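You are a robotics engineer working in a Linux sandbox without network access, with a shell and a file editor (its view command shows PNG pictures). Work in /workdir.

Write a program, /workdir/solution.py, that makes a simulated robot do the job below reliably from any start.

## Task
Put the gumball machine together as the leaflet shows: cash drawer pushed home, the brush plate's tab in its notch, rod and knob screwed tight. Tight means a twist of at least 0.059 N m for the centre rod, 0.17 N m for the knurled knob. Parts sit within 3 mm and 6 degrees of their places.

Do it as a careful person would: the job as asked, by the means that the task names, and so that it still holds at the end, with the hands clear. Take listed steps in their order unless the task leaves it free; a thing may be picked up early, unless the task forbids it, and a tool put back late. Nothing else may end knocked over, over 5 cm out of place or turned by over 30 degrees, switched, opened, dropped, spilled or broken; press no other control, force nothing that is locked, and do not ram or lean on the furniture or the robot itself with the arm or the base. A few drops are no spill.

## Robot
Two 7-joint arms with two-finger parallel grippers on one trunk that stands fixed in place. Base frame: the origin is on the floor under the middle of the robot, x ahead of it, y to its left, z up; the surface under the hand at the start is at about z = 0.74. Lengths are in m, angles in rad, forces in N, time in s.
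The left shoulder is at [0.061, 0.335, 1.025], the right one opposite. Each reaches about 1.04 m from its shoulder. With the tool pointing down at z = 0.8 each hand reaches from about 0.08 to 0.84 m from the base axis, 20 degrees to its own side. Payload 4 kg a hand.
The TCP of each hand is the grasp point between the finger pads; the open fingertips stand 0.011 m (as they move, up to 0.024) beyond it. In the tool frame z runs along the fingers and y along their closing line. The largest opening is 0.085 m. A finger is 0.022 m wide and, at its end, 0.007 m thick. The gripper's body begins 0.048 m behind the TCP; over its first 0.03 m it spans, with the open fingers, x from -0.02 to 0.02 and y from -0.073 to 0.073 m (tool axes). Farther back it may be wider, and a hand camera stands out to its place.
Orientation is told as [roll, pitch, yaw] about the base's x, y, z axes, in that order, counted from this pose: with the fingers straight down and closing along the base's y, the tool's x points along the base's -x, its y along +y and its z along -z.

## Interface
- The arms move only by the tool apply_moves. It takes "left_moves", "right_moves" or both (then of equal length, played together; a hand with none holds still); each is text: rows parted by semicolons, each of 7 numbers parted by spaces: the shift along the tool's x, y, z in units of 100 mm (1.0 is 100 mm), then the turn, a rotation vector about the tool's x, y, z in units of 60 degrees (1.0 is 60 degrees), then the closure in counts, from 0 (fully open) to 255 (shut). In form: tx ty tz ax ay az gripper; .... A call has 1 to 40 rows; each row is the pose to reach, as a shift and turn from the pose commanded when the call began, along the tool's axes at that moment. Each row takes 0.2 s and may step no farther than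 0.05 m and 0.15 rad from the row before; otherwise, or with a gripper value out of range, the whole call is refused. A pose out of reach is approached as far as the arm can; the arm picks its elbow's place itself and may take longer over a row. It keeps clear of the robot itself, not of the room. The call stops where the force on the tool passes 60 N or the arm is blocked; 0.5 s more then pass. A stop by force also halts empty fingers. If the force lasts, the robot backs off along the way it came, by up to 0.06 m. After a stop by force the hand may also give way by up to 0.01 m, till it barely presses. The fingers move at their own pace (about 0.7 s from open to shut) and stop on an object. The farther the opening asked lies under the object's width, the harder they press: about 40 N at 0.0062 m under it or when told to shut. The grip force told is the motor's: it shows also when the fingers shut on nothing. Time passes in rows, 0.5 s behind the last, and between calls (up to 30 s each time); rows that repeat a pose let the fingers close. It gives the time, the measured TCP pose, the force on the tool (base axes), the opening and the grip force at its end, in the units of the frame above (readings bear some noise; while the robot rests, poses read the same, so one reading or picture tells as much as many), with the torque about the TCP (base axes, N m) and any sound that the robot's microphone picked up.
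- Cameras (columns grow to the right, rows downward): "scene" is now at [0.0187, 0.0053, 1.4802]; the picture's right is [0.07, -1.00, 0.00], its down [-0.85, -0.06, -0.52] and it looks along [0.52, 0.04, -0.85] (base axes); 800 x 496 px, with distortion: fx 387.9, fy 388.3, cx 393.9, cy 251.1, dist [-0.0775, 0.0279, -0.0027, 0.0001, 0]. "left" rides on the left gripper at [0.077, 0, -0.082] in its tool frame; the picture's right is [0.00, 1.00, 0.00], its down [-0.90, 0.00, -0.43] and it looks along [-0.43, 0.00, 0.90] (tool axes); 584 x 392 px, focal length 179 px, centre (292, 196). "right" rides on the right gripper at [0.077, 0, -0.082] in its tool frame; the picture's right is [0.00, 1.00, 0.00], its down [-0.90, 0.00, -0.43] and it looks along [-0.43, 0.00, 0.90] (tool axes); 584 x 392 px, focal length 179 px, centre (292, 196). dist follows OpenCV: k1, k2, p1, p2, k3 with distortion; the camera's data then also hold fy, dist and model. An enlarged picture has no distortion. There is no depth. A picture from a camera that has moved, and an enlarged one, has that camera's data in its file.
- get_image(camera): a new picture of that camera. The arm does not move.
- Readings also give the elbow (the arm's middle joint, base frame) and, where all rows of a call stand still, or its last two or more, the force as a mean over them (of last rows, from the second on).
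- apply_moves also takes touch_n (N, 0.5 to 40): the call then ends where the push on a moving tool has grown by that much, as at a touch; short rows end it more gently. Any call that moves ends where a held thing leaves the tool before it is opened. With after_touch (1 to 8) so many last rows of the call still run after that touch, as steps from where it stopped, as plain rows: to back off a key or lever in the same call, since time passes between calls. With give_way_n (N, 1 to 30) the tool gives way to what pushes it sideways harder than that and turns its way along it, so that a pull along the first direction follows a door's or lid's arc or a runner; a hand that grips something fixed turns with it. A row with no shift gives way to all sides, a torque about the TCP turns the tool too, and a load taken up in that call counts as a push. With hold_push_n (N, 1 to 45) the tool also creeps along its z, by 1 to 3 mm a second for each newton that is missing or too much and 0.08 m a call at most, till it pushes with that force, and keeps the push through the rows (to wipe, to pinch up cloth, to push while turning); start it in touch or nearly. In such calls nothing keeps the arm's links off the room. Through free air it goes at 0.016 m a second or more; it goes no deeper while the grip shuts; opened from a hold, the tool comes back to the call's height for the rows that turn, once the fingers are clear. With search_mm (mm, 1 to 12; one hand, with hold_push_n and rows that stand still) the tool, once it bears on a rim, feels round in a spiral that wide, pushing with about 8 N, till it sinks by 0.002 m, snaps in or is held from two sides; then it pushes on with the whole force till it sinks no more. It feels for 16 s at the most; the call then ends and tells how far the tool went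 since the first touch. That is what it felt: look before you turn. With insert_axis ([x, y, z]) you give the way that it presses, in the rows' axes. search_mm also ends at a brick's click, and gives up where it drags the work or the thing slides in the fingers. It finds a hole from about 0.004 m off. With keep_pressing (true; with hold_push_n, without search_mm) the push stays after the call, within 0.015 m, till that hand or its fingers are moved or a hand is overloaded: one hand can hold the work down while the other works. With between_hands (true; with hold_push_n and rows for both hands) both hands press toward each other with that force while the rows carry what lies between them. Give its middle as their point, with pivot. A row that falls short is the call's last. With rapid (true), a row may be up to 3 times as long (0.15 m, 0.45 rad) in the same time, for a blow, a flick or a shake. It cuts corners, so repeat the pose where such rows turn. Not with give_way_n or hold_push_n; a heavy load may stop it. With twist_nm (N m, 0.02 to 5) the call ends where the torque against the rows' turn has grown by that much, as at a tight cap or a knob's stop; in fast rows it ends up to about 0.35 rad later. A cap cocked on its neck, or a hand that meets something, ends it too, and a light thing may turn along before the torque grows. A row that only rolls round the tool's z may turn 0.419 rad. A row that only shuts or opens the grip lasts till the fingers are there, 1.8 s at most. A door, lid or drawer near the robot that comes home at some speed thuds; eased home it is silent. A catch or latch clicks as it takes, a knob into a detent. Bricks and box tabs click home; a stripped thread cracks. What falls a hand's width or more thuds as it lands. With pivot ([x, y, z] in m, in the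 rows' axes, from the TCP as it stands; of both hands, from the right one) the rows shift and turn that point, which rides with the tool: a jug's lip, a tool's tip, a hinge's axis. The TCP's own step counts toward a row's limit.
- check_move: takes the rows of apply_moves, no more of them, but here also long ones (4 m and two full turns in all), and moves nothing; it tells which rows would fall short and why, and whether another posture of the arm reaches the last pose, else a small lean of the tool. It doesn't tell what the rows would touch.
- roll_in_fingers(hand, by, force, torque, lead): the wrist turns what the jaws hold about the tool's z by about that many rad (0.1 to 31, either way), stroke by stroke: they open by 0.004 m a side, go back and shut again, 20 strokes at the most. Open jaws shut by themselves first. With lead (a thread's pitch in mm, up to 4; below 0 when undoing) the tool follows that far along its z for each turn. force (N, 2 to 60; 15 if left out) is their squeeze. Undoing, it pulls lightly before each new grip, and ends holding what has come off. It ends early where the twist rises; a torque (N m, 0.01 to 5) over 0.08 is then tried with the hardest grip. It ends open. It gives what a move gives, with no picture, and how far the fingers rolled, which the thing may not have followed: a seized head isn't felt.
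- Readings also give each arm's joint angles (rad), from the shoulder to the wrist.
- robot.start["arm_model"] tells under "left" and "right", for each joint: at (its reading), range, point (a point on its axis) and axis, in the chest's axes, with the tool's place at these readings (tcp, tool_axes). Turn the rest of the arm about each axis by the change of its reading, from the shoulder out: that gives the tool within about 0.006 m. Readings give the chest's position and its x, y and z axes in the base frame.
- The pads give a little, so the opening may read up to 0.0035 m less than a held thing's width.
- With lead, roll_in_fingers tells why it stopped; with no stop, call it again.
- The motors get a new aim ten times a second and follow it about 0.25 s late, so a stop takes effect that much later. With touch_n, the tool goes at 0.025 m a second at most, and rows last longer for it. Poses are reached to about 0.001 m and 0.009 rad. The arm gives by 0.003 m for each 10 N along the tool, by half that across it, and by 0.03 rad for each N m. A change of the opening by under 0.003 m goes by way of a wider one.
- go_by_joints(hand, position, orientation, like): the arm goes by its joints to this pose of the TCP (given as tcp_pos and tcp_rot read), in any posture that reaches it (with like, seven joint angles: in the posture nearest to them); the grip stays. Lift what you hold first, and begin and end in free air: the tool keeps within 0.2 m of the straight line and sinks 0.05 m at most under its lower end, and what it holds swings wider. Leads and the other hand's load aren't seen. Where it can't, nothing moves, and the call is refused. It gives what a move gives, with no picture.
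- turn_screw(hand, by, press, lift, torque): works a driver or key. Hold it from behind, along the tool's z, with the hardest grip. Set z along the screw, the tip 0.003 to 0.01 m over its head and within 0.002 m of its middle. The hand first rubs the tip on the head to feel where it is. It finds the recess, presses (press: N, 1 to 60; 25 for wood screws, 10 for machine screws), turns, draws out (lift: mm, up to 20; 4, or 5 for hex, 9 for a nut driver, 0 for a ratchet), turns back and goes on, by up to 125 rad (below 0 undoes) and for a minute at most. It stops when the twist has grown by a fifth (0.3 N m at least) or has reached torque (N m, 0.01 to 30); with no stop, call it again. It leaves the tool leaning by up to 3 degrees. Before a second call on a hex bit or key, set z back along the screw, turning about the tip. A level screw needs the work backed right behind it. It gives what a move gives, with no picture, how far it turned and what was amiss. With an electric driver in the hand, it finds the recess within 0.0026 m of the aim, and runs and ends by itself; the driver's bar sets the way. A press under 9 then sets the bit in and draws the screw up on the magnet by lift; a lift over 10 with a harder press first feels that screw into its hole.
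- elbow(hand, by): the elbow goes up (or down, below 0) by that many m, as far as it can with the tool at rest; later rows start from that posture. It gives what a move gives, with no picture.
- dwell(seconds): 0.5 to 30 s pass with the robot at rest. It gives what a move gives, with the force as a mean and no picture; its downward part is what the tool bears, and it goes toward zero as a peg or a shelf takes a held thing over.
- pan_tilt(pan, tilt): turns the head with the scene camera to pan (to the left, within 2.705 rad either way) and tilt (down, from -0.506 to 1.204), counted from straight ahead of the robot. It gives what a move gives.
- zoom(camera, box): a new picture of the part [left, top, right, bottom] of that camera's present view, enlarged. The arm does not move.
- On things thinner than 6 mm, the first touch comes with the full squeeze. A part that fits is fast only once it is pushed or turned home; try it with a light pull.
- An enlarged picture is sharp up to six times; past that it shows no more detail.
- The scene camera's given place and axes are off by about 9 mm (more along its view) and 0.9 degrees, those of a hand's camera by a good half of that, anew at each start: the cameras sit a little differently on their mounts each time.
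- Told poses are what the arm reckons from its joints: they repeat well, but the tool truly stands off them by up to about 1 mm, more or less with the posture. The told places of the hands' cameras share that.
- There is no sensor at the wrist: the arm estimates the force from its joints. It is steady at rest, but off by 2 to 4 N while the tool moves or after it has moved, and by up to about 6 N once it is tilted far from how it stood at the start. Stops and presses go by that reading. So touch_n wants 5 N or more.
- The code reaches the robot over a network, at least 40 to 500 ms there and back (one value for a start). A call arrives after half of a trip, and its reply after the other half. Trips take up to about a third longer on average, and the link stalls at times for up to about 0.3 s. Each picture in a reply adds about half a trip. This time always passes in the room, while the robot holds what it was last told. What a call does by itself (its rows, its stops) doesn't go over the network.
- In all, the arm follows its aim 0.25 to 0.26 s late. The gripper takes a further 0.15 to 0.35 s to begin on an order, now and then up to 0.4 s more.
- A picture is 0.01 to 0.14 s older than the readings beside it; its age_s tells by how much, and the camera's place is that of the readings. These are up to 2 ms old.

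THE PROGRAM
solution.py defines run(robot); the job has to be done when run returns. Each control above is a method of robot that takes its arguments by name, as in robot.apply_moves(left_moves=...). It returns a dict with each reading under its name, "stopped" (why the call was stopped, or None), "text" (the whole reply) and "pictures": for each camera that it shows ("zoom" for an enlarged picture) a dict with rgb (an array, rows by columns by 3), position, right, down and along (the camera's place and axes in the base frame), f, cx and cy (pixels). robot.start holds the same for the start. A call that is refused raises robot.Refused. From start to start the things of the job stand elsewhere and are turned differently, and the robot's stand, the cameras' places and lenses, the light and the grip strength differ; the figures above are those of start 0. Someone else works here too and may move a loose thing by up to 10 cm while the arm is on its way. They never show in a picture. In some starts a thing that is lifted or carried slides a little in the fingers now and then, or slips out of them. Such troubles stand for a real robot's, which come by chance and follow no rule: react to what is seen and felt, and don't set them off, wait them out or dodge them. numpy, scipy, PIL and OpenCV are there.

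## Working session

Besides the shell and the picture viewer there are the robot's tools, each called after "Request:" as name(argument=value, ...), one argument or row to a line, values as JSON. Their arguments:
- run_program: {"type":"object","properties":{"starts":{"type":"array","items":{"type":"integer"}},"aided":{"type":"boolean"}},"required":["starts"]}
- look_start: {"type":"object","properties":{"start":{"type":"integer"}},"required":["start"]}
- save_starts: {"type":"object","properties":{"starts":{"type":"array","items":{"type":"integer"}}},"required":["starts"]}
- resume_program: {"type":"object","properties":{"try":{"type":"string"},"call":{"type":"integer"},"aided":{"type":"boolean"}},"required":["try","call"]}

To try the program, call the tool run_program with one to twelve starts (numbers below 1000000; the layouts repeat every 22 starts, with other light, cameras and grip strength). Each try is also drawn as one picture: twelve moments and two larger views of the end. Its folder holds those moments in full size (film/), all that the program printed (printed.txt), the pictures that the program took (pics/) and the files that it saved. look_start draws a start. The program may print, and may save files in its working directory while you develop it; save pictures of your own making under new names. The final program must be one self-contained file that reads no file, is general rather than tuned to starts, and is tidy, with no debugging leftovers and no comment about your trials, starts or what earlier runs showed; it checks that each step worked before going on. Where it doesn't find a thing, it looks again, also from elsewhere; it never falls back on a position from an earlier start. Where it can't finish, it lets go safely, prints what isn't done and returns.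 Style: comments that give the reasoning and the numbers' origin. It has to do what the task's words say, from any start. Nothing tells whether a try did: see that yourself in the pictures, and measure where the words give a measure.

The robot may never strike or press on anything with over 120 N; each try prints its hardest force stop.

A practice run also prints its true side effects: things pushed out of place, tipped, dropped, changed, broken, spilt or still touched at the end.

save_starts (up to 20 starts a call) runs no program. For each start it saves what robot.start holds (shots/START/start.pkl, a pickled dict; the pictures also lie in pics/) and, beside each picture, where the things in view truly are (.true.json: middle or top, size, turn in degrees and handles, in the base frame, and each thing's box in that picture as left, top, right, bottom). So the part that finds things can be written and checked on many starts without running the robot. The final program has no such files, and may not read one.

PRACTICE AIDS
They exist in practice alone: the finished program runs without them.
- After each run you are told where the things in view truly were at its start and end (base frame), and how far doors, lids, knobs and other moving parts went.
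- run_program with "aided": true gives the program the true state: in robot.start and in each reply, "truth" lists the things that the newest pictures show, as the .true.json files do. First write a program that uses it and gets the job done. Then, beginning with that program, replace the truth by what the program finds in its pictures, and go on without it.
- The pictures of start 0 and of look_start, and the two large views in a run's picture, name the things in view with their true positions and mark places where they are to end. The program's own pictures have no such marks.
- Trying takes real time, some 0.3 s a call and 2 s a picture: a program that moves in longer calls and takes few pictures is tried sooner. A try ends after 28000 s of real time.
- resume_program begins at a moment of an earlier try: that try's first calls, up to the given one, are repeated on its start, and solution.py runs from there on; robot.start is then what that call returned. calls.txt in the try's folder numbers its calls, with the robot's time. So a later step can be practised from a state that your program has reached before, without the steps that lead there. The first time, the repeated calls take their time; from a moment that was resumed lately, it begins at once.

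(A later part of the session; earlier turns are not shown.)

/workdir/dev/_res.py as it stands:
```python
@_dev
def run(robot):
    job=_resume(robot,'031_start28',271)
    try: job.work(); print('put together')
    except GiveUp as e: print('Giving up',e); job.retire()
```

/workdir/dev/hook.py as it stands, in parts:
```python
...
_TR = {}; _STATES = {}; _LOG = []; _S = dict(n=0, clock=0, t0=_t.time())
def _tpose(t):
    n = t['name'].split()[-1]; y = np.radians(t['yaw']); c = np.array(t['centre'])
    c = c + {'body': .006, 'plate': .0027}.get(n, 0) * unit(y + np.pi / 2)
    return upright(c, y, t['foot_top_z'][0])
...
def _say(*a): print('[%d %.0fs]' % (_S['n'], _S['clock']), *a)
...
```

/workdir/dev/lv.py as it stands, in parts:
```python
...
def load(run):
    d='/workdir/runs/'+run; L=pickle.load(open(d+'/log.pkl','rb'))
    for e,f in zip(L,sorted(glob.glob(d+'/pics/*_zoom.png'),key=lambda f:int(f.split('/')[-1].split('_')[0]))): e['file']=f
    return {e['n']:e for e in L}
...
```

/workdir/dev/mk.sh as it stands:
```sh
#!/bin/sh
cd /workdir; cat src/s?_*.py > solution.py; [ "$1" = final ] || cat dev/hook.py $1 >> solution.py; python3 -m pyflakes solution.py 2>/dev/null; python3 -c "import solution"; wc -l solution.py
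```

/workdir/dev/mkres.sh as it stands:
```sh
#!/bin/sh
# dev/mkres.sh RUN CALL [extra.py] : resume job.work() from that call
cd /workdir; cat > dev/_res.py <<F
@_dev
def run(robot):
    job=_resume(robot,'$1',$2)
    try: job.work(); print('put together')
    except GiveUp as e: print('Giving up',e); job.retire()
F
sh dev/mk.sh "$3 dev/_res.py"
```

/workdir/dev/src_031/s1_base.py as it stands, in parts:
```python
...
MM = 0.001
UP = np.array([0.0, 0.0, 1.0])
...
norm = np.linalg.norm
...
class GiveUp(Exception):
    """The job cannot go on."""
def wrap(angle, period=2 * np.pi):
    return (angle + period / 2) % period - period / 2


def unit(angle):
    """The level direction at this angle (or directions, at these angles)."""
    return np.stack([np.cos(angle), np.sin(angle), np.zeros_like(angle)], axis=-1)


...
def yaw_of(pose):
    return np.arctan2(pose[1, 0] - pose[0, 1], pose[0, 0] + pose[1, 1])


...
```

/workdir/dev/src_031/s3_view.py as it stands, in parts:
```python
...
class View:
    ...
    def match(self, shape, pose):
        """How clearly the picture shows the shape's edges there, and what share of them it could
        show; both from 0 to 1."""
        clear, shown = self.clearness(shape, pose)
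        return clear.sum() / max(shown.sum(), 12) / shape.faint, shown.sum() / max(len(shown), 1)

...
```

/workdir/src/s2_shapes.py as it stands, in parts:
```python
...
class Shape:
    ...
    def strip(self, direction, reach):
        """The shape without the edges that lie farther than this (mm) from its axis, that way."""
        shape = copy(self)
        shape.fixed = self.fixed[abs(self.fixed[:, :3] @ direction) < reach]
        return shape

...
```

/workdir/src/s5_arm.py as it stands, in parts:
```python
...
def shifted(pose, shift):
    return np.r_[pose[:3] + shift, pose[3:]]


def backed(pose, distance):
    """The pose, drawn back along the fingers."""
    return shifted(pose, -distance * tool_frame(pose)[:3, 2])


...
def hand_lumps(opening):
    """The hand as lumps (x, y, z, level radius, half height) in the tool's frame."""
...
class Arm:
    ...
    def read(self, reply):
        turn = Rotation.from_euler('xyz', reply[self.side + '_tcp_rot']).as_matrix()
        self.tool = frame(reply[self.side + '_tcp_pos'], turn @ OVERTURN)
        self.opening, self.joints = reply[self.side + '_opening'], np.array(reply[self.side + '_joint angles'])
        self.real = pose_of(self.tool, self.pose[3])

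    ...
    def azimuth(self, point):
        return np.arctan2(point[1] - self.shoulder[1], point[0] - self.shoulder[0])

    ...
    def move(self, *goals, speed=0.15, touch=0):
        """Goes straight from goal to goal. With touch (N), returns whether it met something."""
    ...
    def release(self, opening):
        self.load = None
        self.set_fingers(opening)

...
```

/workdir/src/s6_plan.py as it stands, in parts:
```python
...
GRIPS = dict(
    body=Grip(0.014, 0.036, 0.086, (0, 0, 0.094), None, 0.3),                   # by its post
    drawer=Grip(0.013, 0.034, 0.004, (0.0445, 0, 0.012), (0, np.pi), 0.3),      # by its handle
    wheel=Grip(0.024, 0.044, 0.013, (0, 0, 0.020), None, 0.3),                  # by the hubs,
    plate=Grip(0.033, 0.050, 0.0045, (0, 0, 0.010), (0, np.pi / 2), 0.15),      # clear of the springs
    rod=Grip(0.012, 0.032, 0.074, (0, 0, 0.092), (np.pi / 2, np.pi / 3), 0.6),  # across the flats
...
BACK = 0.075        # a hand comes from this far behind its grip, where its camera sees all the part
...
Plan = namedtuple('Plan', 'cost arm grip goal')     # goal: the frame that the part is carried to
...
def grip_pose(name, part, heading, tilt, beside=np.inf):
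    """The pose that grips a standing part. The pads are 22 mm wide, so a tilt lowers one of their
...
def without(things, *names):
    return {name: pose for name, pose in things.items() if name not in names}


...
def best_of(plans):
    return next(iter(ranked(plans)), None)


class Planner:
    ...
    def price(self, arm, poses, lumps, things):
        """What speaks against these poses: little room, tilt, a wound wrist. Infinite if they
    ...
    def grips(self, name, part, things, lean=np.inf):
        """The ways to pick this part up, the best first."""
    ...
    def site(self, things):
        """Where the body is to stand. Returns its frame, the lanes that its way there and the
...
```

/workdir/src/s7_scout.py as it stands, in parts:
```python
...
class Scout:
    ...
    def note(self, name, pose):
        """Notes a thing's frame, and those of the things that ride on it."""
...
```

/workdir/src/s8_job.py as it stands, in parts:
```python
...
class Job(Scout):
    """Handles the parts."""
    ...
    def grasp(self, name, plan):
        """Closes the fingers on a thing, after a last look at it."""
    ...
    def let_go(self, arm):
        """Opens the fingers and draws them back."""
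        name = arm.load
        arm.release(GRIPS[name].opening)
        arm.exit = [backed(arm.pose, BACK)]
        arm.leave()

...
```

View /workdir/pics/m1.png

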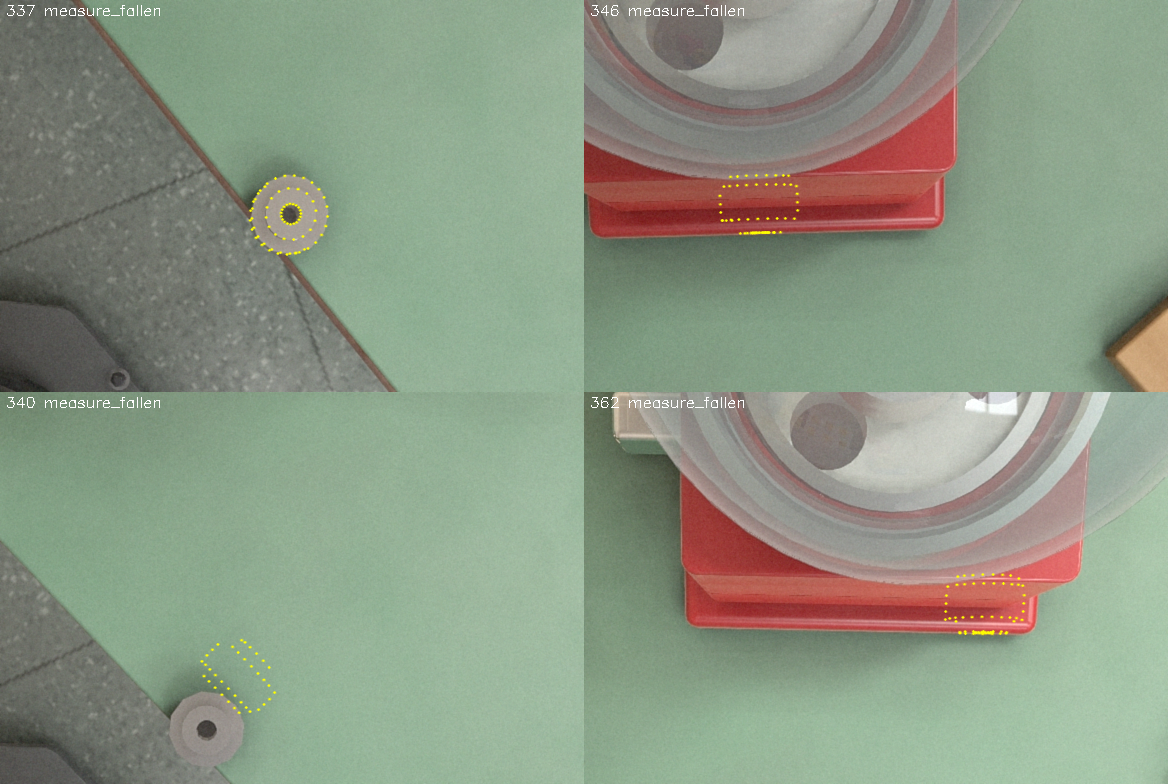

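```bash
cd /workdir; python3 - <<'E'
import pickle,numpy as np
np.set_printoptions(precision=3,suppress=True,linewidth=200)
S=pickle.load(open('runs/039_start49/states.pkl','rb'))
for n in range(158,170):
    a,b=pickle.loads(S[n]); print(n,b[1]['real'],b[1]['pose'],b[1]['opening'])
E
grep -n "MOVED" runs/039_start49/printed.txt | cut -c1-150; ls runs/039_start49/film; ls runs/039_start49/pics | sed -n 1,5p;  ls runs/039_start49/pics | wc -l; grep -c . runs/039_start49/calls.txt; grep -A3 "SLIDE" runs/039_start*/printed.txt runs/03[0-8]*/printed.txt | grep -c SLIDE; grep -l "has not arrived" runs/*/printed.txt
```

```text
158 [0.575 0.024 0.925 0.608 0.    0.001] [ 0.575  0.024  0.926  0.609 -0.     0.   ] 0.0359
159 [0.575 0.024 0.925 0.608 0.    0.001] [ 0.575  0.024  0.926  0.609 -0.     0.   ] 0.0359
160 [0.575 0.024 0.916 0.608 0.    0.001] [0.575 0.024 0.916 0.601 0.    0.   ] 0.0359
161 [0.575 0.024 0.85  0.608 0.    0.001] [0.575 0.024 0.851 0.601 0.    0.   ] 0.0359
162 [ 0.575  0.024  0.85   0.599 -0.     0.002] [0.575 0.024 0.851 0.601 0.    0.   ] 0.0141
163 [ 0.574  0.022  0.858  0.599 -0.009 -0.002] [0.575 0.024 0.866 0.601 0.    0.   ] 0.0137
164 [ 0.541  0.006  0.872  0.597  0.023 -0.005] [0.535 0.004 0.866 0.601 0.    0.   ] 0.0141
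165 [ 0.546  0.008  0.866  0.596  0.04  -0.009] [0.535 0.004 0.85  0.601 0.    0.   ] 0.0141
166 [ 0.549  0.011  0.866  0.596  0.047 -0.008] [ 0.549  0.011  0.866  0.596  0.047 -0.008] 0.0355
167 [ 0.535  0.004  0.925  0.604 -0.002  0.002] [ 0.546  0.009  0.941  0.596  0.047 -0.008] 0.0355
168 [ 0.483 -0.031  0.927  0.626  0.202  0.003] [ 0.494 -0.025  0.94   0.621  0.25   0.   ] 0.0355
169 [ 0.483 -0.031  0.927  0.626  0.201  0.003] [ 0.483 -0.031  0.927  0.626  0.201  0.003] 0.0355
56:[222 492s]   MOVED drawer [-12.  24.   0.] yaw 0.0 tilt 0
91:[302 769s]   MOVED rod [ 0.  0. -3.] yaw 277.0 tilt 0
00_0s.png
01_40s.png
02_79s.png
03_118s.png
04_181s.png
05_258s.png
06_363s.png
07_506s.png
08_769s.png
09_912s.png
10_1126s.png
11_1292s.png
000_left.json
000_left.png
000_right.json
000_right.png
000_scene.json
208
420
19
runs/020_start0/printed.txt
runs/025_start27/printed.txt
runs/028_start27/printed.txt
runs/039_start49/printed.txt
```

View /workdir/runs/039_start49/film/06_363s.png

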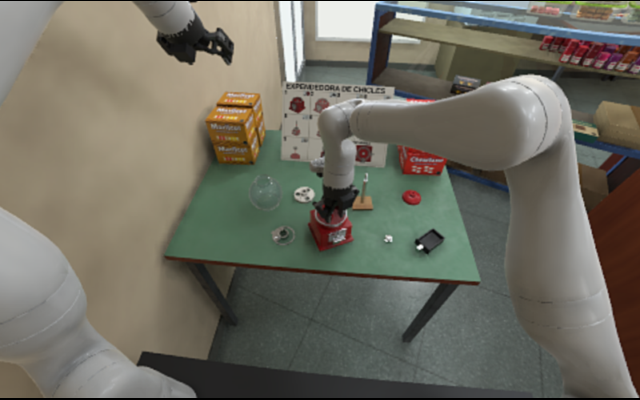

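```bash
cd /workdir; python3 - <<'E'
import pickle,numpy as np,glob,re,os
np.set_printoptions(precision=3,suppress=True,linewidth=200)
for f in sorted(glob.glob('runs/0[23]*/printed.txt')):
    d=os.path.dirname(f)
    if not os.path.exists(d+'/states.pkl'): continue
    L=open(f).read().split('\n')
    for i,l in enumerate(L):
        if 'SLIDE' in l:
            try:
                g=L[i+1]; side=0 if ' left' in g else 1
                n=int(re.match(r'\[(\d+)',[x for x in L[i:i+5] if 'opening' in x][0]).group(1))
                S=pickle.load(open(d+'/states.pkl','rb'))
                rows=[pickle.loads(S[k]) for k in range(n+1,n+6)]
                z0=rows[0][1][side]['real']; body=rows[0][0]['things']['body']
                sh=np.array(l.split('SLIDE [')[1].strip(']').split(),float)
                h=z0[3]; yaw=np.arctan2(body[1,0],body[0,0])
                w=lambda a:(np.degrees(a)+180)%360-180
                print(d[5:],sh,'t',round(z0[4],2),'way-head %4.0f'%w(np.arctan2(sh[1],sh[0])-h),'handle-head %4.0f'%w(yaw-np.pi/2-h),'dz',[round((r[1][side]['real'][2]-z0[2])*1000,1) for r in rows[1:]],'lag',[round(np.linalg.norm((r[1][side]['real']-r[1][side]['pose'])[:2])*1000,1) for r in rows[1:4]],'op',[round(r[1][side]['opening']*1000,1) for r in rows[:4]], 'ARRIVED' if not any('not arrived' in x for x in L[i:i+8]) else 'NO')
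            except Exception as e: print(d,'?',e)
E
```

```text
025_start24 [-80. -20.] t 0.0 way-head  158 handle-head -148 dz [np.float64(-0.8), np.float64(-0.8), np.float64(74.8), np.float64(89.4)] lag [np.float64(4.6), np.float64(4.6), np.float64(0.1)] op [14.1, 14.1, 36.3, 36.3] ARRIVED
025_start25 [-40.   0.] t 0.0 way-head -135 handle-head -143 dz [np.float64(1.1), np.float64(-0.2), np.float64(75.4), np.float64(89.5)] lag [np.float64(5.6), np.float64(7.2), np.float64(0.2)] op [14.0, 14.0, 35.6, 35.6] ARRIVED
025_start26 [-60.  20.] t -0.0 way-head  175 handle-head -118 dz [np.float64(-0.7), np.float64(-0.7), np.float64(74.7), np.float64(89.4)] lag [np.float64(4.7), np.float64(4.1), np.float64(0.4)] op [14.0, 13.7, 36.4, 36.4] ARRIVED
025_start27 [-40. -20.] t 0.0 way-head  172 handle-head  173 dz [np.float64(12.4), np.float64(14.4), np.float64(75.7), np.float64(90.4)] lag [np.float64(8.3), np.float64(10.8), np.float64(0.2)] op [14.0, 14.0, 36.4, 36.4] NO
025_start27 [-40. -20.] t -0.01 way-head  171 handle-head  176 dz [np.float64(3.0), np.float64(3.1), np.float64(74.6), np.float64(89.0)] lag [np.float64(6.4), np.float64(6.4), np.float64(0.2)] op [14.0, 14.0, 36.4, 36.4] ARRIVED
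027_start27 [-40. -20.] t -0.01 way-head  172 handle-head  173 dz [np.float64(-0.1), np.float64(-0.1), np.float64(0.0), np.float64(0.0)] lag [np.float64(0.7), np.float64(0.7), np.float64(0.0)] op [14.0, 14.0, 14.0, 14.0] ARRIVED
028_start27 [-40. -20.] t -0.0 way-head  172 handle-head  173 dz [np.float64(0.0), np.float64(0.0), np.float64(0.2), np.float64(0.2)] lag [np.float64(0.8), np.float64(0.8), np.float64(0.0)] op [14.0, 14.0, 14.0, 14.0] ARRIVED
028_start27 [-40. -20.] t 0.01 way-head  171 handle-head  172 dz [np.float64(0.1), np.float64(0.1), np.float64(-0.1), np.float64(-0.1)] lag [np.float64(1.5), np.float64(1.5), np.float64(0.0)] op [14.0, 14.0, 14.0, 14.0] ARRIVED
028_start27 [70.  0.] t 0.0 way-head   35 handle-head -118 dz [np.float64(0.1), np.float64(0.1), np.float64(0.1), np.float64(0.1)] lag [np.float64(3.5), np.float64(3.5), np.float64(0.0)] op [13.5, 13.5, 13.5, 13.5] ARRIVED
028_start27 [-30.  50.] t -0.0 way-head  155 handle-head -118 dz [np.float64(-0.1), np.float64(-0.1), np.float64(-0.2), np.float64(-0.2)] lag [np.float64(3.1), np.float64(3.1), np.float64(0.0)] op [13.5, 13.5, 13.5, 13.5] ARRIVED
028_start27 [  0. -60.] t 0.01 way-head  -56 handle-head -118 dz [np.float64(0.1), np.float64(0.1), np.float64(0.1), np.float64(0.1)] lag [np.float64(1.4), np.float64(1.4), np.float64(0.0)] op [13.5, 13.5, 13.5, 13.5] ARRIVED
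028_start27 [-40.   0.] t 0.02 way-head  146 handle-head  173 dz [np.float64(0.3), np.float64(0.3), np.float64(0.3), np.float64(0.3)] lag [np.float64(2.3), np.float64(2.3), np.float64(0.0)] op [14.0, 14.0, 14.0, 14.0] ARRIVED
029_start27 [-40. -20.] t 0.0 way-head  172 handle-head  173 dz [np.float64(-0.1), np.float64(-0.1), np.float64(14.1), np.float64(14.1)] lag [np.float64(2.8), np.float64(2.8), np.float64(0.5)] op [14.0, 14.0, 14.0, 14.0] ARRIVED
029_start27 [70.  0.] t 0.0 way-head   35 handle-head -118 dz [np.float64(4.7), np.float64(4.7), np.float64(0.3), np.float64(0.3)] lag [np.float64(2.0), np.float64(2.0), np.float64(4.0)] op [13.5, 13.5, 13.5, 13.5] ARRIVED
029_start27 [-30.  50.] t 0.0 way-head  152 handle-head -121 dz [np.float64(-0.2), np.float64(-0.2), np.float64(13.5), np.float64(13.5)] lag [np.float64(3.2), np.float64(3.2), np.float64(0.6)] op [14.0, 14.0, 14.0, 14.0] ARRIVED
029_start27 [  0. -60.] t -0.0 way-head -127 handle-head  173 dz [np.float64(0.1), np.float64(0.1), np.float64(0.7), np.float64(0.7)] lag [np.float64(2.6), np.float64(2.6), np.float64(2.1)] op [14.0, 14.0, 14.0, 13.5] ARRIVED
029_start27 [-40.   0.] t 0.0 way-head  148 handle-head  176 dz [np.float64(2.1), np.float64(2.1), np.float64(14.4), np.float64(14.4)] lag [np.float64(2.5), np.float64(2.5), np.float64(0.4)] op [14.0, 14.0, 14.0, 14.0] ARRIVED
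030_start33 [-40.   0.] t 0.0 way-head  148 handle-head  177 dz [np.float64(13.8), np.float64(14.3), np.float64(0.1), np.float64(-1.2)] lag [np.float64(0.4), np.float64(0.6), np.float64(0.6)] op [13.9, 13.9, 13.9, 13.9] ARRIVED
031_start33 [-40.   0.] t 0.0 way-head  147 handle-head  177 dz [np.float64(12.5), np.float64(15.4), np.float64(0.3), np.float64(-1.7)] lag [np.float64(1.1), np.float64(1.1), np.float64(0.4)] op [13.9, 13.9, 13.9, 13.9] ARRIVED
038_start33 [-40.   0.] t -0.0 way-head  148 handle-head  178 dz [np.float64(10.0), np.float64(14.8), np.float64(0.3), np.float64(-0.8)] lag [np.float64(1.4), np.float64(0.2), np.float64(0.4)] op [13.9, 13.9, 13.9, 13.9] ARRIVED
039_start44 [-80.  40.] t 0.0 way-head -177 handle-head  100 dz [np.float64(0.5), np.float64(10.3), np.float64(8.4), np.float64(8.6)] lag [np.float64(1.6), np.float64(1.6), np.float64(2.7)] op [14.1, 14.1, 14.1, 13.7] ARRIVED
039_start46 [-80. -20.] t -0.0 way-head  157 handle-head -148 dz [np.float64(1.4), np.float64(20.9), np.float64(17.8), np.float64(18.3)] lag [np.float64(2.3), np.float64(4.5), np.float64(5.1)] op [14.1, 14.1, 5.6, 5.6] ARRIVED
039_start47 [-40.  20.] t -0.0 way-head -161 handle-head -142 dz [np.float64(0.2), np.float64(1.3), np.float64(0.3), np.float64(-0.5)] lag [np.float64(2.3), np.float64(2.3), np.float64(0.7)] op [14.0, 14.0, 14.0, 14.0] ARRIVED
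039_start48 [-60.  20.] t 0.0 way-head  176 handle-head -118 dz [np.float64(4.6), np.float64(13.1), np.float64(10.2), np.float64(10.4)] lag [np.float64(1.7), np.float64(0.4), np.float64(2.7)] op [13.5, 13.5, 14.0, 14.0] ARRIVED
039_start49 [-40. -20.] t -0.0 way-head  172 handle-head  173 dz [np.float64(7.3), np.float64(21.3), np.float64(15.6), np.float64(15.3)] lag [np.float64(2.6), np.float64(6.6), np.float64(11.8)] op [14.1, 13.7, 14.1, 14.1] NO
039_start49 [20. 40.] t 0.0 way-head   30 handle-head  170 dz [np.float64(7.4), np.float64(11.2), np.float64(9.9), np.float64(10.4)] lag [np.float64(1.6), np.float64(1.9), np.float64(1.6)] op [13.7, 13.7, 14.1, 14.1] ARRIVED
runs/039_start51 ? list index out of range
runs/039_start51 ? list index out of range
runs/039_start51 ? list index out of range
runs/039_start51 ? list index out of range
runs/039_start51 ? list index out of range
runs/039_start51 ? list index out of range
runs/039_start51 ? list index out of range
039_start54 [-20. -20.] t -0.0 way-head -161 handle-head  -78 dz [np.float64(1.2), np.float64(12.4), np.float64(9.4), np.float64(9.9)] lag [np.float64(2.7), np.float64(0.2), np.float64(3.7)] op [14.1, 14.1, 13.4, 13.4] ARRIVED
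039_start54 [-80.   0.] t 0.0 way-head  155 handle-head  -80 dz [np.float64(4.5), np.float64(13.3), np.float64(10.4), np.float64(10.8)] lag [np.float64(1.6), np.float64(0.8), np.float64(3.8)] op [13.4, 13.4, 13.4, 13.4] ARRIVED
039_start55 [-40.   0.] t -0.0 way-head  148 handle-head  177 dz [np.float64(8.8), np.float64(15.5), np.float64(0.5), np.float64(-0.8)] lag [np.float64(2.3), np.float64(0.6), np.float64(0.3)] op [14.0, 14.0, 14.0, 14.0] ARRIVED
```

```bash
cd /workdir; grep -n -B2 -A4 "SLIDE" runs/039_start4[46]/printed.txt | cut -c1-160; cat > dev/x8.py <<'E'
def _probe(job, arm, tag):
    rep = job.robot.get_image(camera='scene'); t = _TR['body']
    rep = job.robot.dwell(seconds=0.5); arm.read(rep)
    _say(tag, 'hand-cmd', (arm.real - arm.pose)[:3] * 1000, 'z %.1f' % (arm.real[2] * 1000), 'op %.1f' % (arm.opening * 1000), 'F', np.array(rep[arm.side + '_ft_force']), 'grip', rep[arm.side + '_grip_force'], 'body', np.array(t['centre']) * 1000, 'tilt', t.get('tilt'), 'yaw', t['yaw'])
def _shift(self, site):
    body = self.things['body']
    shift = site[:3, 3] - body[:3, 3]
    plans = []
    for plan in self.planner.grips('body', body, self.things):
        poses = [shifted(plan.grip, shift / 2), shifted(plan.grip, shift), backed(shifted(plan.grip, shift), BACK)]
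        plans.append(plan._replace(cost=plan.cost + self.planner.price(
            plan.arm, poses, hand_lumps(GRIPS['body'].opening), without(self.things, 'body'))))
    plan = best_of(plans); arm = plan.arm
    self.grasp('body', plan)
    _probe(self, arm, 'gripped')
    start = arm.pose; end = shifted(arm.pose, site[:3, 3] - self.things['body'][:3, 3])
    for z in (5, 10, 15):
        arm.move(shifted(start, z * MM * UP), speed=.03); _probe(self, arm, 'lift %d' % z)
    for s in (.25, .5, .75, 1):
        arm.move(shifted(start + s * (end - start), .015 * UP), speed=.03); _probe(self, arm, 'way %.2f' % s)
    for z in (10, 5, -1):
        arm.move(shifted(end, z * MM * UP), speed=.03); _probe(self, arm, 'down %d' % z)
    arm.release(.036); _probe(self, arm, 'open')
    arm.move(backed(arm.pose, BACK)); _probe(self, arm, 'left')
    raise GiveUp('test')
Job.shift_body = _shift
Job.retire = lambda s: None
E
sh dev/mkres.sh 039_start49 153 dev/x8.py
```

```text
runs/039_start44/printed.txt-21-[89 229s]   held: grip point at [ 0.1 -0.  17.4] lean 0.2
runs/039_start44/printed.txt-22-[91 234s]   lowered short -0.2 off [0.4 0.2] F [0.4 1.7 3. ]
runs/039_start44/printed.txt:23:[95 244s] SLIDE [-80.  40.]
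runs/039_start44/printed.txt-24-[95 244s] GRASP body left h -0.51 t 0.00 cost 0.00
runs/039_start44/printed.txt-25-[99 255s]   grasp body m 0.64/0.93 lean 0.0 err [-0.5  1.1  0. ] y-0.8 tt0
runs/039_start44/printed.txt-26-[102 262s]   opening 14.1
runs/039_start44/printed.txt-27-[110 275s]   measure body m 0.70/1.00 lean 0.0 err [-0.7  0.3  0. ] y90.0 tt0
--
runs/039_start46/printed.txt-13-[79 201s] calibrated right [ 2.3 -2.5 -2.  -1.5 -7.8  7.7]
runs/039_start46/printed.txt-14-[81 208s] scene [ 3.3 14.5 -2.1  4.7 -0.3  9.5] | body [-0.4  0.6  0. ] y-0.1 rod [0.8 0.5 0. ] y-0.1 block [0.8 0.5 0. ] y-0.1 
runs/039_start46/printed.txt:15:[82 208s] SLIDE [-80. -20.]
runs/039_start46/printed.txt-16-[82 208s] GRASP body right h 0.64 t 0.00 cost 0.00
runs/039_start46/printed.txt-17-[86 220s]   grasp body m 0.66/0.95 lean 0.0 err [-0.2  0.2  0. ] y0.3 tt0
runs/039_start46/printed.txt-18-[89 226s]   opening 14.1
runs/039_start46/printed.txt-19-[97 239s]   measure body m 0.65/1.00 lean 0.0 err [-0.3  0.3  0. ] y-0.2 tt0
2319 solution.py
```

Request:
resume_program(
  try="039_start49",
  call=153,
  aided=true,
)

```text
start 49: the program ran to its end; ended at 393 s after 50 calls; force stops 0; side effects: none; picture: runs/042_start49/film.png
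truly, at the start (base frame, m): gumball machine body middle [0.57, 0.021, 0.797], turned -62.0 degrees; cash drawer middle [0.554, -0.286, 0.752], turned 130.0 degrees; dispensing wheel middle [0.727, 0.125, 0.753], turned 123.0 degrees; brush plate middle [0.548, 0.173, 0.747], turned 167.0 degrees; machine globe middle [0.685, 0.253, 0.796], turned -88.0 degrees; top ring middle [0.817, -0.007, 0.746], turned -91.0 degrees; machine lid middle [0.75, -0.261, 0.753], turned -95.0 degrees; centre rod middle [0.705, -0.081, 0.819], turned -85.0 degrees; knurled knob middle [0.556, -0.163, 0.749], turned 171.0 degrees
truly, at the end (base frame, m): gumball machine body middle [0.567, 0.021, 0.797], turned -64.0 degrees; cash drawer middle [0.554, -0.286, 0.752], turned 130.0 degrees; dispensing wheel middle [0.727, 0.125, 0.753], turned 123.0 degrees; brush plate middle [0.548, 0.173, 0.747], turned 167.0 degrees; machine globe middle [0.685, 0.253, 0.796], turned -88.0 degrees; top ring middle [0.817, -0.007, 0.746], turned -91.0 degrees; machine lid middle [0.75, -0.261, 0.753], turned -95.0 degrees; centre rod middle [0.705, -0.081, 0.819], turned -85.0 degrees; knurled knob middle [0.556, -0.163, 0.749], turned 171.0 degrees; peg block middle [0.705, -0.081, 0.753], turned -85.0 degrees; toffee carton middle [0.93, 0.425, 0.89], turned -93.0 degrees
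[155 0s] scene [  2.    2.5   7.6  11.8 -10.1   8. ] | body [-0.1  0.1  0. ] y0.1 rod [-0.3 -0.   0. ] y0.5 block  lid [-0.1 -0.3  0. ] wheel [-0.1  0.   0. ] drawer [-0.7  0.2  0. ] y0.3 ring [ 0.5 -0.2  0. ] plate [-0.3 -0.5  0. ] y0.2 knob [0.4 0.2 0. ] globe [ 0.1 -0.1  0. ]
[156 0s] GRASP body right h 0.61 t 0.00 cost 0.00
[160 353s]   grasp body m 0.79/0.91 lean 0.0 err [-0.  0.  0.] y-0.4 tt0
[163 359s]   opening 14.1
[165 361s] gripped hand-cmd [-0.2  0.2  0.2] z 850.9 op 14.1 F [0.3 0.6 1.6] grip 20.6 body [570.  21. 797.] tilt 0 yaw -62.0
[168 363s] lift 5 hand-cmd [-0.1  0.2 -4.8] z 850.9 op 14.1 F [ 2.9  2.3 -6.8] grip 20.7 body [570.  21. 797.] tilt 0 yaw -62.0
[171 366s] lift 10 hand-cmd [-0.9 -0.8 -7. ] z 853.7 op 13.7 F [ -0.8  -2.5 -15. ] grip 20.9 body [569.  19. 797.] tilt 0 yaw -64.0
[174 368s] lift 15 hand-cmd [-0.5 -0.1 -6.7] z 859.0 op 13.7 F [  0.8   0.8 -13. ] grip 20.5 body [569.  21. 797.] tilt 0 yaw -64.0
[177 371s] way 0.25 hand-cmd [ 2.3  1.2 -2.4] z 863.3 op 13.7 F [  3.8   3.1 -10.3] grip 20.9 body [565.  19. 800.] tilt 4 yaw -64.0
[180 374s] way 0.50 hand-cmd [3.7 2.1 1.3] z 867.0 op 14.1 F [ 6.   4.8 -6. ] grip 20.8 body [560.  17. 804.] tilt 9 yaw -64.0
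[183 376s] way 0.75 hand-cmd [4.7 2.6 4.1] z 869.8 op 14.1 F [ 5.9  3.1 -0.7] grip 21.0 body [555.  14. 807.] tilt 14 yaw -64.0
[186 379s] way 1.00 hand-cmd [5.3 3.2 6.1] z 871.8 op 14.1 F [6.7 2.7 0.3] grip 21.1 body [549.  11. 809.] tilt 19 yaw -64.0
[189 381s] down 10 hand-cmd [ 6.6  3.7 10.8] z 871.5 op 14.1 F [6.1 2.4 6.2] grip 20.4 body [550.  12. 809.] tilt 19 yaw -64.0
[192 384s] down 5 hand-cmd [ 8.5  4.5 15.2] z 870.9 op 14.1 F [ 7.4  3.9 11.7] grip 20.7 body [551.  12. 808.] tilt 18 yaw -64.0
[195 386s] down -1 hand-cmd [10.1  4.5 15.4] z 865.1 op 14.1 F [ 9.9  4.  11.8] grip 21.2 body [554.  14. 807.] tilt 14 yaw -64.0
[198 390s] open hand-cmd [0. 0. 0.] z 864.6 op 35.5 F [0.7 0.3 1.7] grip 0.1 body [567.  21. 797.] tilt 0 yaw -64.0
[201 393s] left hand-cmd [-10.2  -5.1 -15.2] z 924.3 op 35.5 F [ 0.2 -0.5  0.3] grip 0.0 body [567.  21. 797.] tilt 0 yaw -64.0
Giving up test
[201 393s] END real 447s cpu 7s
```

```bash
cd /workdir; cat > dev/x9.py <<'E'
def _probe(job, arm, tag):
    rep = job.robot.get_image(camera='scene'); t = _TR['body']; arm.read(rep)
    _say('   ', tag, 'hand-cmd', (arm.real - arm.pose)[:3] * 1000, 'op %.1f' % (arm.opening * 1000), 'F', np.array(rep[arm.side + '_ft_force']), 'body', np.array(t['centre']) * 1000, 'tilt', t.get('tilt'), 'yaw', t['yaw'])
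_TESTS = [(90, 6), (90, 6), (90, 0), (90, 9), (55, 6), (55, 6), (0, 6), (0, 6)]
def _shift(self, site):
    for i, (off, lift) in enumerate(_TESTS):
        body = self.things['body']; way = yaw_of(body) - np.pi / 2; way += np.pi * (np.cos(way) > 0) + np.pi * (i % 2)
        shift = 0.05 * unit(way); arm = self.arms[1]; az = arm.azimuth(body[:3, 3])
        heading = az + wrap(way + np.radians(off) - az, np.pi)
        self.grasp('body', Plan(0, arm, grip_pose('body', body, heading, 0), None))
        _say('TEST off', off, 'lift', lift, 'way %.0f' % np.degrees(way), 'from', np.array(_TR['body']['centre']) * 1000, 'by', shift * 1000)
        start = arm.pose; end = shifted(start, shift)
        arm.move(shifted(start, lift * MM * UP), speed=.03)
        for s in (.5, 1):
            arm.move(shifted(start + s * (end - start), lift * MM * UP), speed=.03); _probe(self, arm, 'way %.2f' % s)
        arm.move(end, speed=.03)
        self.let_go(arm); _probe(self, arm, 'left')
        self.note('body', _tpose(_TR['body']))
    raise GiveUp('test')
Job.shift_body = _shift
Job.retire = lambda s: None
E
sh dev/mkres.sh 039_start49 153 dev/x9.py
```

```text
2313 solution.py
```

Request:
resume_program(
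  try="039_start49",
  call=153,
  aided=true,
)

```text
start 49: the program ran to its end; ended at 361 s after 15 calls; force stops 0; side effects: gm body is still touched; picture: runs/043_start49/film.png
truly, at the start (base frame, m): gumball machine body middle [0.57, 0.021, 0.797], turned -62.0 degrees; cash drawer middle [0.554, -0.286, 0.752], turned 130.0 degrees; dispensing wheel middle [0.727, 0.125, 0.753], turned 123.0 degrees; brush plate middle [0.548, 0.173, 0.747], turned 167.0 degrees; machine globe middle [0.685, 0.253, 0.796], turned -88.0 degrees; top ring middle [0.817, -0.007, 0.746], turned -91.0 degrees; machine lid middle [0.75, -0.261, 0.753], turned -95.0 degrees; centre rod middle [0.705, -0.081, 0.819], turned -85.0 degrees; knurled knob middle [0.556, -0.163, 0.749], turned 171.0 degrees
truly, at the end (base frame, m): gumball machine body middle [0.55, 0.01, 0.797], turned -62.0 degrees; cash drawer middle [0.554, -0.286, 0.752], turned 130.0 degrees; dispensing wheel middle [0.727, 0.125, 0.753], turned 123.0 degrees; brush plate middle [0.548, 0.173, 0.747], turned 167.0 degrees; machine globe middle [0.685, 0.253, 0.796], turned -88.0 degrees; top ring middle [0.817, -0.007, 0.746], turned -91.0 degrees; machine lid middle [0.75, -0.261, 0.753], turned -95.0 degrees; centre rod middle [0.705, -0.081, 0.819], turned -85.0 degrees; knurled knob middle [0.556, -0.163, 0.749], turned 171.0 degrees; peg block middle [0.705, -0.081, 0.753], turned -85.0 degrees; leaflet middle [1.009, 0.032, 0.873], turned -92.0 degrees; toffee carton middle [0.93, 0.425, 0.89], turned -93.0 degrees
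[155 0s] scene [  2.2   2.5   7.6  11.7 -10.3   8.1] | body [-0.1  0.1  0. ] y0.1 rod [-0.3 -0.   0. ] y0.5 block  lid [-0.1 -0.3  0. ] wheel [-0.1  0.   0. ] drawer [-0.7  0.2  0. ] y0.3 ring [ 0.5 -0.2  0. ] plate [-0.3 -0.5  0. ] y0.2 knob [0.4 0.2 0. ] globe [ 0.1 -0.1  0. ]
[156 0s] GRASP body right h 2.06 t 0.00 cost 0.00
[160 351s]   grasp body m 0.73/0.93 lean 0.0 err [0.1 0.5 0. ] y0.2 tt0
[163 358s]   opening 14.1
[163 358s] TEST off 90 lift 6 way -152 from [570.  21. 797.] by [-44.1 -23.5   0. ]
Traceback (most recent call last):
  File "solution.py", line 2283, in run
    try: f(robot)
         ~^^^^^^^
  File "solution.py", line 2312, in run
    try: job.work(); print('put together')
         ~~~~~~~~^^
  File "solution.py", line 2138, in work
    self.step()
    ~~~~~~~~~^^
  File "solution.py", line 2114, in step
    self.prepare()
    ~~~~~~~~~~~~^^
  File "solution.py", line 1909, in prepare
    self.shift_body(site)
    ~~~~~~~~~~~~~~~^^^^^^
  File "solution.py", line 2302, in _shift
    arm.move(shifted(start + s * (end - start), lift * MM * UP), speed=.03); _probe(self, arm, 'way %.2f' % s)
                                                                             ~~~~~~^^^^^^^^^^^^^^^^^^^^^^^^^^^
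  File "solution.py", line 2289, in _probe
    rep = job.robot.get_image(camera='scene'); t = _TR['body']; arm.read(rep)
                                                                ~~~~~~~~^^^^^
  File "solution.py", line 783, in read
    turn = Rotation.from_euler('xyz', reply[self.side + '_tcp_rot']).as_matrix()
                                      ~~~~~^^^^^^^^^^^^^^^^^^^^^^^^
KeyError: 'right_tcp_rot'

[166 360s] END real 36s cpu 4s
```

```bash
cd /workdir; sed -i "s/t = _TR\['body'\]; arm.read(rep)/t = _TR['body']; rep = _S['rep0']/; s/^    rep = job.robot.get_image/    _S['rep0'] = _S['rep']; rep = job.robot.get_image/" dev/x9.py; sh dev/mkres.sh 039_start49 153 dev/x9.py
```

```text
2313 solution.py
```

Request:
resume_program(
  try="039_start49",
  call=153,
  aided=true,
)

```text
start 49: the program ran to its end; ended at 694 s after 255 calls; force stops 0; side effects: none; picture: runs/044_start49/film.png
truly, at the start (base frame, m): gumball machine body middle [0.57, 0.021, 0.797], turned -62.0 degrees; cash drawer middle [0.554, -0.286, 0.752], turned 130.0 degrees; dispensing wheel middle [0.727, 0.125, 0.753], turned 123.0 degrees; brush plate middle [0.548, 0.173, 0.747], turned 167.0 degrees; machine globe middle [0.685, 0.253, 0.796], turned -88.0 degrees; top ring middle [0.817, -0.007, 0.746], turned -91.0 degrees; machine lid middle [0.75, -0.261, 0.753], turned -95.0 degrees; centre rod middle [0.705, -0.081, 0.819], turned -85.0 degrees; knurled knob middle [0.556, -0.163, 0.749], turned 171.0 degrees
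truly, at the end (base frame, m): gumball machine body middle [0.547, -0.039, 0.797], turned -60.0 degrees; cash drawer middle [0.554, -0.286, 0.752], turned 130.0 degrees; dispensing wheel middle [0.727, 0.125, 0.753], turned 123.0 degrees; brush plate middle [0.548, 0.173, 0.747], turned 167.0 degrees; machine globe middle [0.685, 0.253, 0.796], turned -88.0 degrees; top ring middle [0.817, -0.007, 0.746], turned -91.0 degrees; machine lid middle [0.75, -0.261, 0.753], turned -95.0 degrees; centre rod middle [0.705, -0.081, 0.819], turned -85.0 degrees; knurled knob middle [0.556, -0.163, 0.749], turned 171.0 degrees; peg block middle [0.705, -0.081, 0.753], turned -85.0 degrees; leaflet middle [1.009, 0.032, 0.873], turned -92.0 degrees; toffee carton middle [0.93, 0.425, 0.89], turned -93.0 degrees
dy [532. -46. 797.] tilt 0 yaw -60.0
[342 606s]     left hand-cmd [-0.2 -0.2 -0.1] op 35.5 F [ 0.2  0.3 -0.3] body [532. -46. 797.] tilt 0 yaw -60.0
[342 606s] GRASP body right h 1.48 t 0.00 cost 0.00
[346 611s]   grasp body m 0.73/0.95 lean 0.0 err [0.4 0.5 0. ] y-0.2 tt0
[349 618s]   opening 14.1
[349 618s] TEST off 55 lift 6 way -150 from [532. -46. 797.] by [-43.3 -25.    0. ]
[352 621s]     way 0.50 hand-cmd [ 1.  -0.6 -5.4] op 14.1 F [  5.2   2.  -10.5] body [512. -59. 797.] tilt 0 yaw -61.0
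[354 623s]     way 1.00 hand-cmd [ 2.4  0.9 -4.1] op 14.1 F [  5.6   2.2 -10.8] body [492. -69. 798.] tilt 1 yaw -61.0
[358 628s]     left hand-cmd [-0.4 -0.1  0.2] op 35.5 F [0.2 0.3 0.5] body [493. -69. 797.] tilt 0 yaw -61.0
[358 628s] GRASP body right h 1.47 t 0.00 cost 0.00
[362 632s]   grasp body m 0.71/0.95 lean 0.0 err [ 0.6 -0.2  0. ] y0.1 tt0
[365 638s]   opening 14.1
[365 638s] TEST off 55 lift 6 way 29 from [493. -69. 797.] by [43.7 24.2  0. ]
[368 641s]     way 0.50 hand-cmd [-4.  -2.8 -4.3] op 14.1 F [-6.1 -4.4 -5.1] body [510. -60. 798.] tilt 1 yaw -61.0
[370 643s]     way 1.00 hand-cmd [-3.1 -2.3 -4.4] op 14.1 F [-4.8 -3.5 -5.5] body [534. -47. 797.] tilt 0 yaw -61.0
[374 649s]     left hand-cmd [ 0.1 -0.   0.6] op 35.5 F [ 0.5 -0.4  0.7] body [534. -47. 797.] tilt 0 yaw -61.0
[374 649s] GRASP body right h 0.51 t 0.00 cost 0.00
[378 655s]   grasp body m 0.76/0.91 lean 0.0 err [-0.  -0.4  0. ] y-0.2 tt0
[381 661s]   opening 14.1
[381 661s] TEST off 0 lift 6 way -151 from [534. -47. 797.] by [-43.7 -24.2   0. ]
[384 664s]     way 0.50 hand-cmd [5.1 3.  2.9] op 14.1 F [8.2 2.1 0. ] body [523. -53. 805.] tilt 11 yaw -61.0
[386 666s]     way 1.00 hand-cmd [6.1 3.5 8.2] op 14.1 F [8.7 1.8 9.5] body [510. -61. 812.] tilt 24 yaw -61.0
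[390 672s]     left hand-cmd [-0.2  0.3 -0. ] op 35.5 F [ 1.2  0.5 -0.5] body [533. -48. 797.] tilt 0 yaw -60.0
[390 672s] GRASP body right h 0.52 t 0.00 cost 0.00
[394 676s]   grasp body m 0.74/0.91 lean 0.0 err [-0.6  0.1  0. ] y-0.6 tt0
[397 683s]   opening 14.1
[397 683s] TEST off 0 lift 6 way 30 from [533. -48. 797.] by [43.3 25.   0. ]
[400 686s]     way 0.50 hand-cmd [-4.3 -2.4 -4.2] op 14.1 F [-6.4 -4.2 -6. ] body [549. -38. 799.] tilt 2 yaw -60.0
[402 688s]     way 1.00 hand-cmd [-2.5 -1.2  5.9] op 14.1 F [-7.4 -5.4  8.5] body [564. -29. 812.] tilt 18 yaw -60.0
[406 693s]     left hand-cmd [0.1 0.2 0.2] op 35.5 F [ 0.4 -0.4 -1.4] body [547. -39. 797.] tilt 0 yaw -60.0
Giving up test
[406 693s] END real 478s cpu 14s
```

```bash
cd /workdir; grep -E "TEST|way |left hand|Trying" runs/044_start49/printed.txt | cut -c1-170
```

```text
[163 358s] TEST off 90 lift 6 way -152 from [570.  21. 797.] by [-44.1 -23.5   0. ]
[166 360s]     way 0.50 hand-cmd [ 2.  -0.5 -5. ] op 14.1 F [ 5.7  2.1 -8.1] body [550.   9. 798.] tilt 1 yaw -63.0
[168 362s]     way 1.00 hand-cmd [ 2.  -0.2 -4.5] op 14.1 F [  6.3   1.9 -10.2] body [528.  -2. 798.] tilt 1 yaw -63.0
[172 368s]     left hand-cmd [-0.1 -0.4 -0.5] op 35.5 F [ 0.4 -0.3  0. ] body [529.  -2. 797.] tilt 0 yaw -63.0
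[179 378s] TEST off 90 lift 6 way 27 from [529.  -2. 797.] by [44.6 22.7  0. ]
[182 381s]     way 0.50 hand-cmd [-3.6 -2.  -5.4] op 14.1 F [-5.1 -2.8 -6.6] body [548.   8. 797.] tilt 0 yaw -63.0
[184 383s]     way 1.00 hand-cmd [-4.6 -2.7 -3.7] op 14.1 F [-7.4 -6.  -3.7] body [568.  18. 798.] tilt 1 yaw -63.0
[188 388s]     left hand-cmd [-0.1 -0.1  0.6] op 35.5 F [ 0.5 -0.1  0.6] body [568.  18. 797.] tilt 0 yaw -63.0
[195 399s] TEST off 90 lift 0 way -153 from [568.  18. 797.] by [-44.6 -22.7   0. ]
[198 402s]     way 0.50 hand-cmd [ 3.8  1.6 -0.3] op 14.1 F [8.5 3.6 1. ] body [550.   8. 797.] tilt 0 yaw -63.0
[200 404s]     way 1.00 hand-cmd [ 3.7  0.9 -0. ] op 14.1 F [8.8 3.3 0.3] body [527.  -4. 797.] tilt 0 yaw -63.0
[204 408s]     left hand-cmd [ 0.3 -0.3 -0.4] op 35.5 F [ 0.7 -0.7 -0.5] body [528.  -4. 797.] tilt 0 yaw -63.0
[211 419s] TEST off 90 lift 9 way 27 from [528.  -4. 797.] by [44.6 22.7  0. ]
[214 422s]     way 0.50 hand-cmd [-1.4 -0.4 -6.5] op 14.1 F [ -0.7  -1.8 -14.6] body [549.   7. 797.] tilt 0 yaw -61.0
[216 424s]     way 1.00 hand-cmd [-0.9 -1.  -5.7] op 14.1 F [ -2.3  -2.5 -10.2] body [571.  18. 797.] tilt 0 yaw -60.0
[220 429s]     left hand-cmd [-0.6  0.1 -0. ] op 35.5 F [ 0.9 -1.5 -0.5] body [571.  17. 797.] tilt 0 yaw -60.0
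[227 441s] TEST off 55 lift 6 way -150 from [571.  17. 797.] by [-43.3 -25.    0. ]
[230 444s]     way 0.50 hand-cmd [ 1.3 -0.8 -5.2] op 14.1 F [ 5.   2.4 -8.3] body [551.   4. 797.] tilt 0 yaw -61.0
[232 446s]     way 1.00 hand-cmd [ 1.8 -0.5 -5.1] op 14.1 F [ 5.8  2.9 -9.7] body [529.  -8. 797.] tilt 0 yaw -61.0
[236 450s]     left hand-cmd [0.1 0.1 0.2] op 35.5 F [-0.5 -1.6  0.2] body [530.  -8. 797.] tilt 0 yaw -61.0
[243 461s] TEST off 55 lift 6 way 29 from [530.  -8. 797.] by [43.7 24.2  0. ]
[246 464s]     way 0.50 hand-cmd [-3.7 -2.4 -5.2] op 14.1 F [-3.4 -3.6 -6.8] body [547.   1. 797.] tilt 0 yaw -61.0
[248 466s]     way 1.00 hand-cmd [-4.5 -2.  -4.4] op 14.1 F [-6.8 -3.8 -4.9] body [568.  14. 797.] tilt 0 yaw -61.0
[252 472s]     left hand-cmd [0.2 0.1 0.6] op 35.5 F [1.  0.  0.4] body [568.  13. 797.] tilt 0 yaw -61.0
[259 484s] TEST off 0 lift 6 way -151 from [568.  13. 797.] by [-43.7 -24.2   0. ]
[262 487s]     way 0.50 hand-cmd [4.6 2.7 2.9] op 14.1 F [8.5 3.8 0.5] body [557.   7. 805.] tilt 12 yaw -61.0
[264 489s]     way 1.00 hand-cmd [5.9 2.9 7.9] op 14.1 F [6.7 5.5 7.4] body [543.  -1. 812.] tilt 25 yaw -61.0
[268 494s]     left hand-cmd [-0.5  0.2 -0. ] op 35.5 F [ 1.6  0.4 -0.6] body [566.  12. 797.] tilt 0 yaw -61.0
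Trying again: the body is no longer where it was.
[285 535s] TEST off 90 lift 6 way -154 from [526. -45. 797.] by [-45.1 -21.6   0. ]
[288 538s]     way 0.50 hand-cmd [ 1.9 -0.3 -5.4] op 14.1 F [  4.7   1.1 -11.3] body [505. -56. 797.] tilt 0 yaw -65.0
[290 540s]     way 1.00 hand-cmd [ 1.9  0.4 -4.8] op 14.1 F [  5.4   0.4 -11.3] body [483. -66. 798.] tilt 1 yaw -65.0
[294 545s]     left hand-cmd [-0.1 -0.1  0.4] op 35.5 F [-0.4 -2.1  0.2] body [484. -66. 797.] tilt 0 yaw -65.0
[301 556s] TEST off 90 lift 6 way 25 from [484. -66. 797.] by [45.3 21.1  0. ]
[304 558s]     way 0.50 hand-cmd [-3.5 -2.1 -5.2] op 14.1 F [-4.5 -2.  -8.9] body [503. -57. 797.] tilt 0 yaw -65.0
[306 560s]     way 1.00 hand-cmd [-2.8 -1.7 -4.3] op 14.1 F [-5.8 -3.3 -4.9] body [527. -47. 797.] tilt 0 yaw -64.0
[310 565s]     left hand-cmd [ 0.3 -0.2  0.2] op 35.5 F [ 2.1 -1.1  0. ] body [527. -46. 797.] tilt 0 yaw -64.0
[317 576s] TEST off 90 lift 0 way -154 from [527. -46. 797.] by [-44.9 -21.9   0. ]
[320 579s]     way 0.50 hand-cmd [4.8 2.4 1.1] op 14.1 F [9.7 3.3 0.7] body [510. -55. 798.] tilt 1 yaw -64.0
[322 581s]     way 1.00 hand-cmd [5.  1.8 0.9] op 14.1 F [ 7.9  3.  -0.8] body [488. -66. 798.] tilt 1 yaw -65.0
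[326 585s]     left hand-cmd [0.2 0.4 0.9] op 35.5 F [ 0.5 -0.5  0. ] body [489. -66. 797.] tilt 0 yaw -65.0
[333 596s] TEST off 90 lift 9 way 25 from [489. -66. 797.] by [45.3 21.1  0. ]
[336 599s]     way 0.50 hand-cmd [-1.1 -0.4 -5.2] op 14.1 F [ -2.8  -3.1 -13. ] body [510. -56. 797.] tilt 0 yaw -63.0
[338 601s]     way 1.00 hand-cmd [-1.6 -0.2 -4. ] op 14.1 F [ -3.8  -3.2 -10.3] body [532. -46. 797.] tilt 0 yaw -60.0
[342 606s]     left hand-cmd [-0.2 -0.2 -0.1] op 35.5 F [ 0.2  0.3 -0.3] body [532. -46. 797.] tilt 0 yaw -60.0
[349 618s] TEST off 55 lift 6 way -150 from [532. -46. 797.] by [-43.3 -25.    0. ]
[352 621s]     way 0.50 hand-cmd [ 1.  -0.6 -5.4] op 14.1 F [  5.2   2.  -10.5] body [512. -59. 797.] tilt 0 yaw -61.0
[354 623s]     way 1.00 hand-cmd [ 2.4  0.9 -4.1] op 14.1 F [  5.6   2.2 -10.8] body [492. -69. 798.] tilt 1 yaw -61.0
[358 628s]     left hand-cmd [-0.4 -0.1  0.2] op 35.5 F [0.2 0.3 0.5] body [493. -69. 797.] tilt 0 yaw -61.0
[365 638s] TEST off 55 lift 6 way 29 from [493. -69. 797.] by [43.7 24.2  0. ]
[368 641s]     way 0.50 hand-cmd [-4.  -2.8 -4.3] op 14.1 F [-6.1 -4.4 -5.1] body [510. -60. 798.] tilt 1 yaw -61.0
[370 643s]     way 1.00 hand-cmd [-3.1 -2.3 -4.4] op 14.1 F [-4.8 -3.5 -5.5] body [534. -47. 797.] tilt 0 yaw -61.0
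[374 649s]     left hand-cmd [ 0.1 -0.   0.6] op 35.5 F [ 0.5 -0.4  0.7] body [534. -47. 797.] tilt 0 yaw -61.0
[381 661s] TEST off 0 lift 6 way -151 from [534. -47. 797.] by [-43.7 -24.2   0. ]
[384 664s]     way 0.50 hand-cmd [5.1 3.  2.9] op 14.1 F [8.2 2.1 0. ] body [523. -53. 805.] tilt 11 yaw -61.0
[386 666s]     way 1.00 hand-cmd [6.1 3.5 8.2] op 14.1 F [8.7 1.8 9.5] body [510. -61. 812.] tilt 24 yaw -61.0
[390 672s]     left hand-cmd [-0.2  0.3 -0. ] op 35.5 F [ 1.2  0.5 -0.5] body [533. -48. 797.] tilt 0 yaw -60.0
[397 683s] TEST off 0 lift 6 way 30 from [533. -48. 797.] by [43.3 25.   0. ]
[400 686s]     way 0.50 hand-cmd [-4.3 -2.4 -4.2] op 14.1 F [-6.4 -4.2 -6. ] body [549. -38. 799.] tilt 2 yaw -60.0
[402 688s]     way 1.00 hand-cmd [-2.5 -1.2  5.9] op 14.1 F [-7.4 -5.4  8.5] body [564. -29. 812.] tilt 18 yaw -60.0
[406 693s]     left hand-cmd [0.1 0.2 0.2] op 35.5 F [ 0.4 -0.4 -1.4] body [547. -39. 797.] tilt 0 yaw -60.0
```

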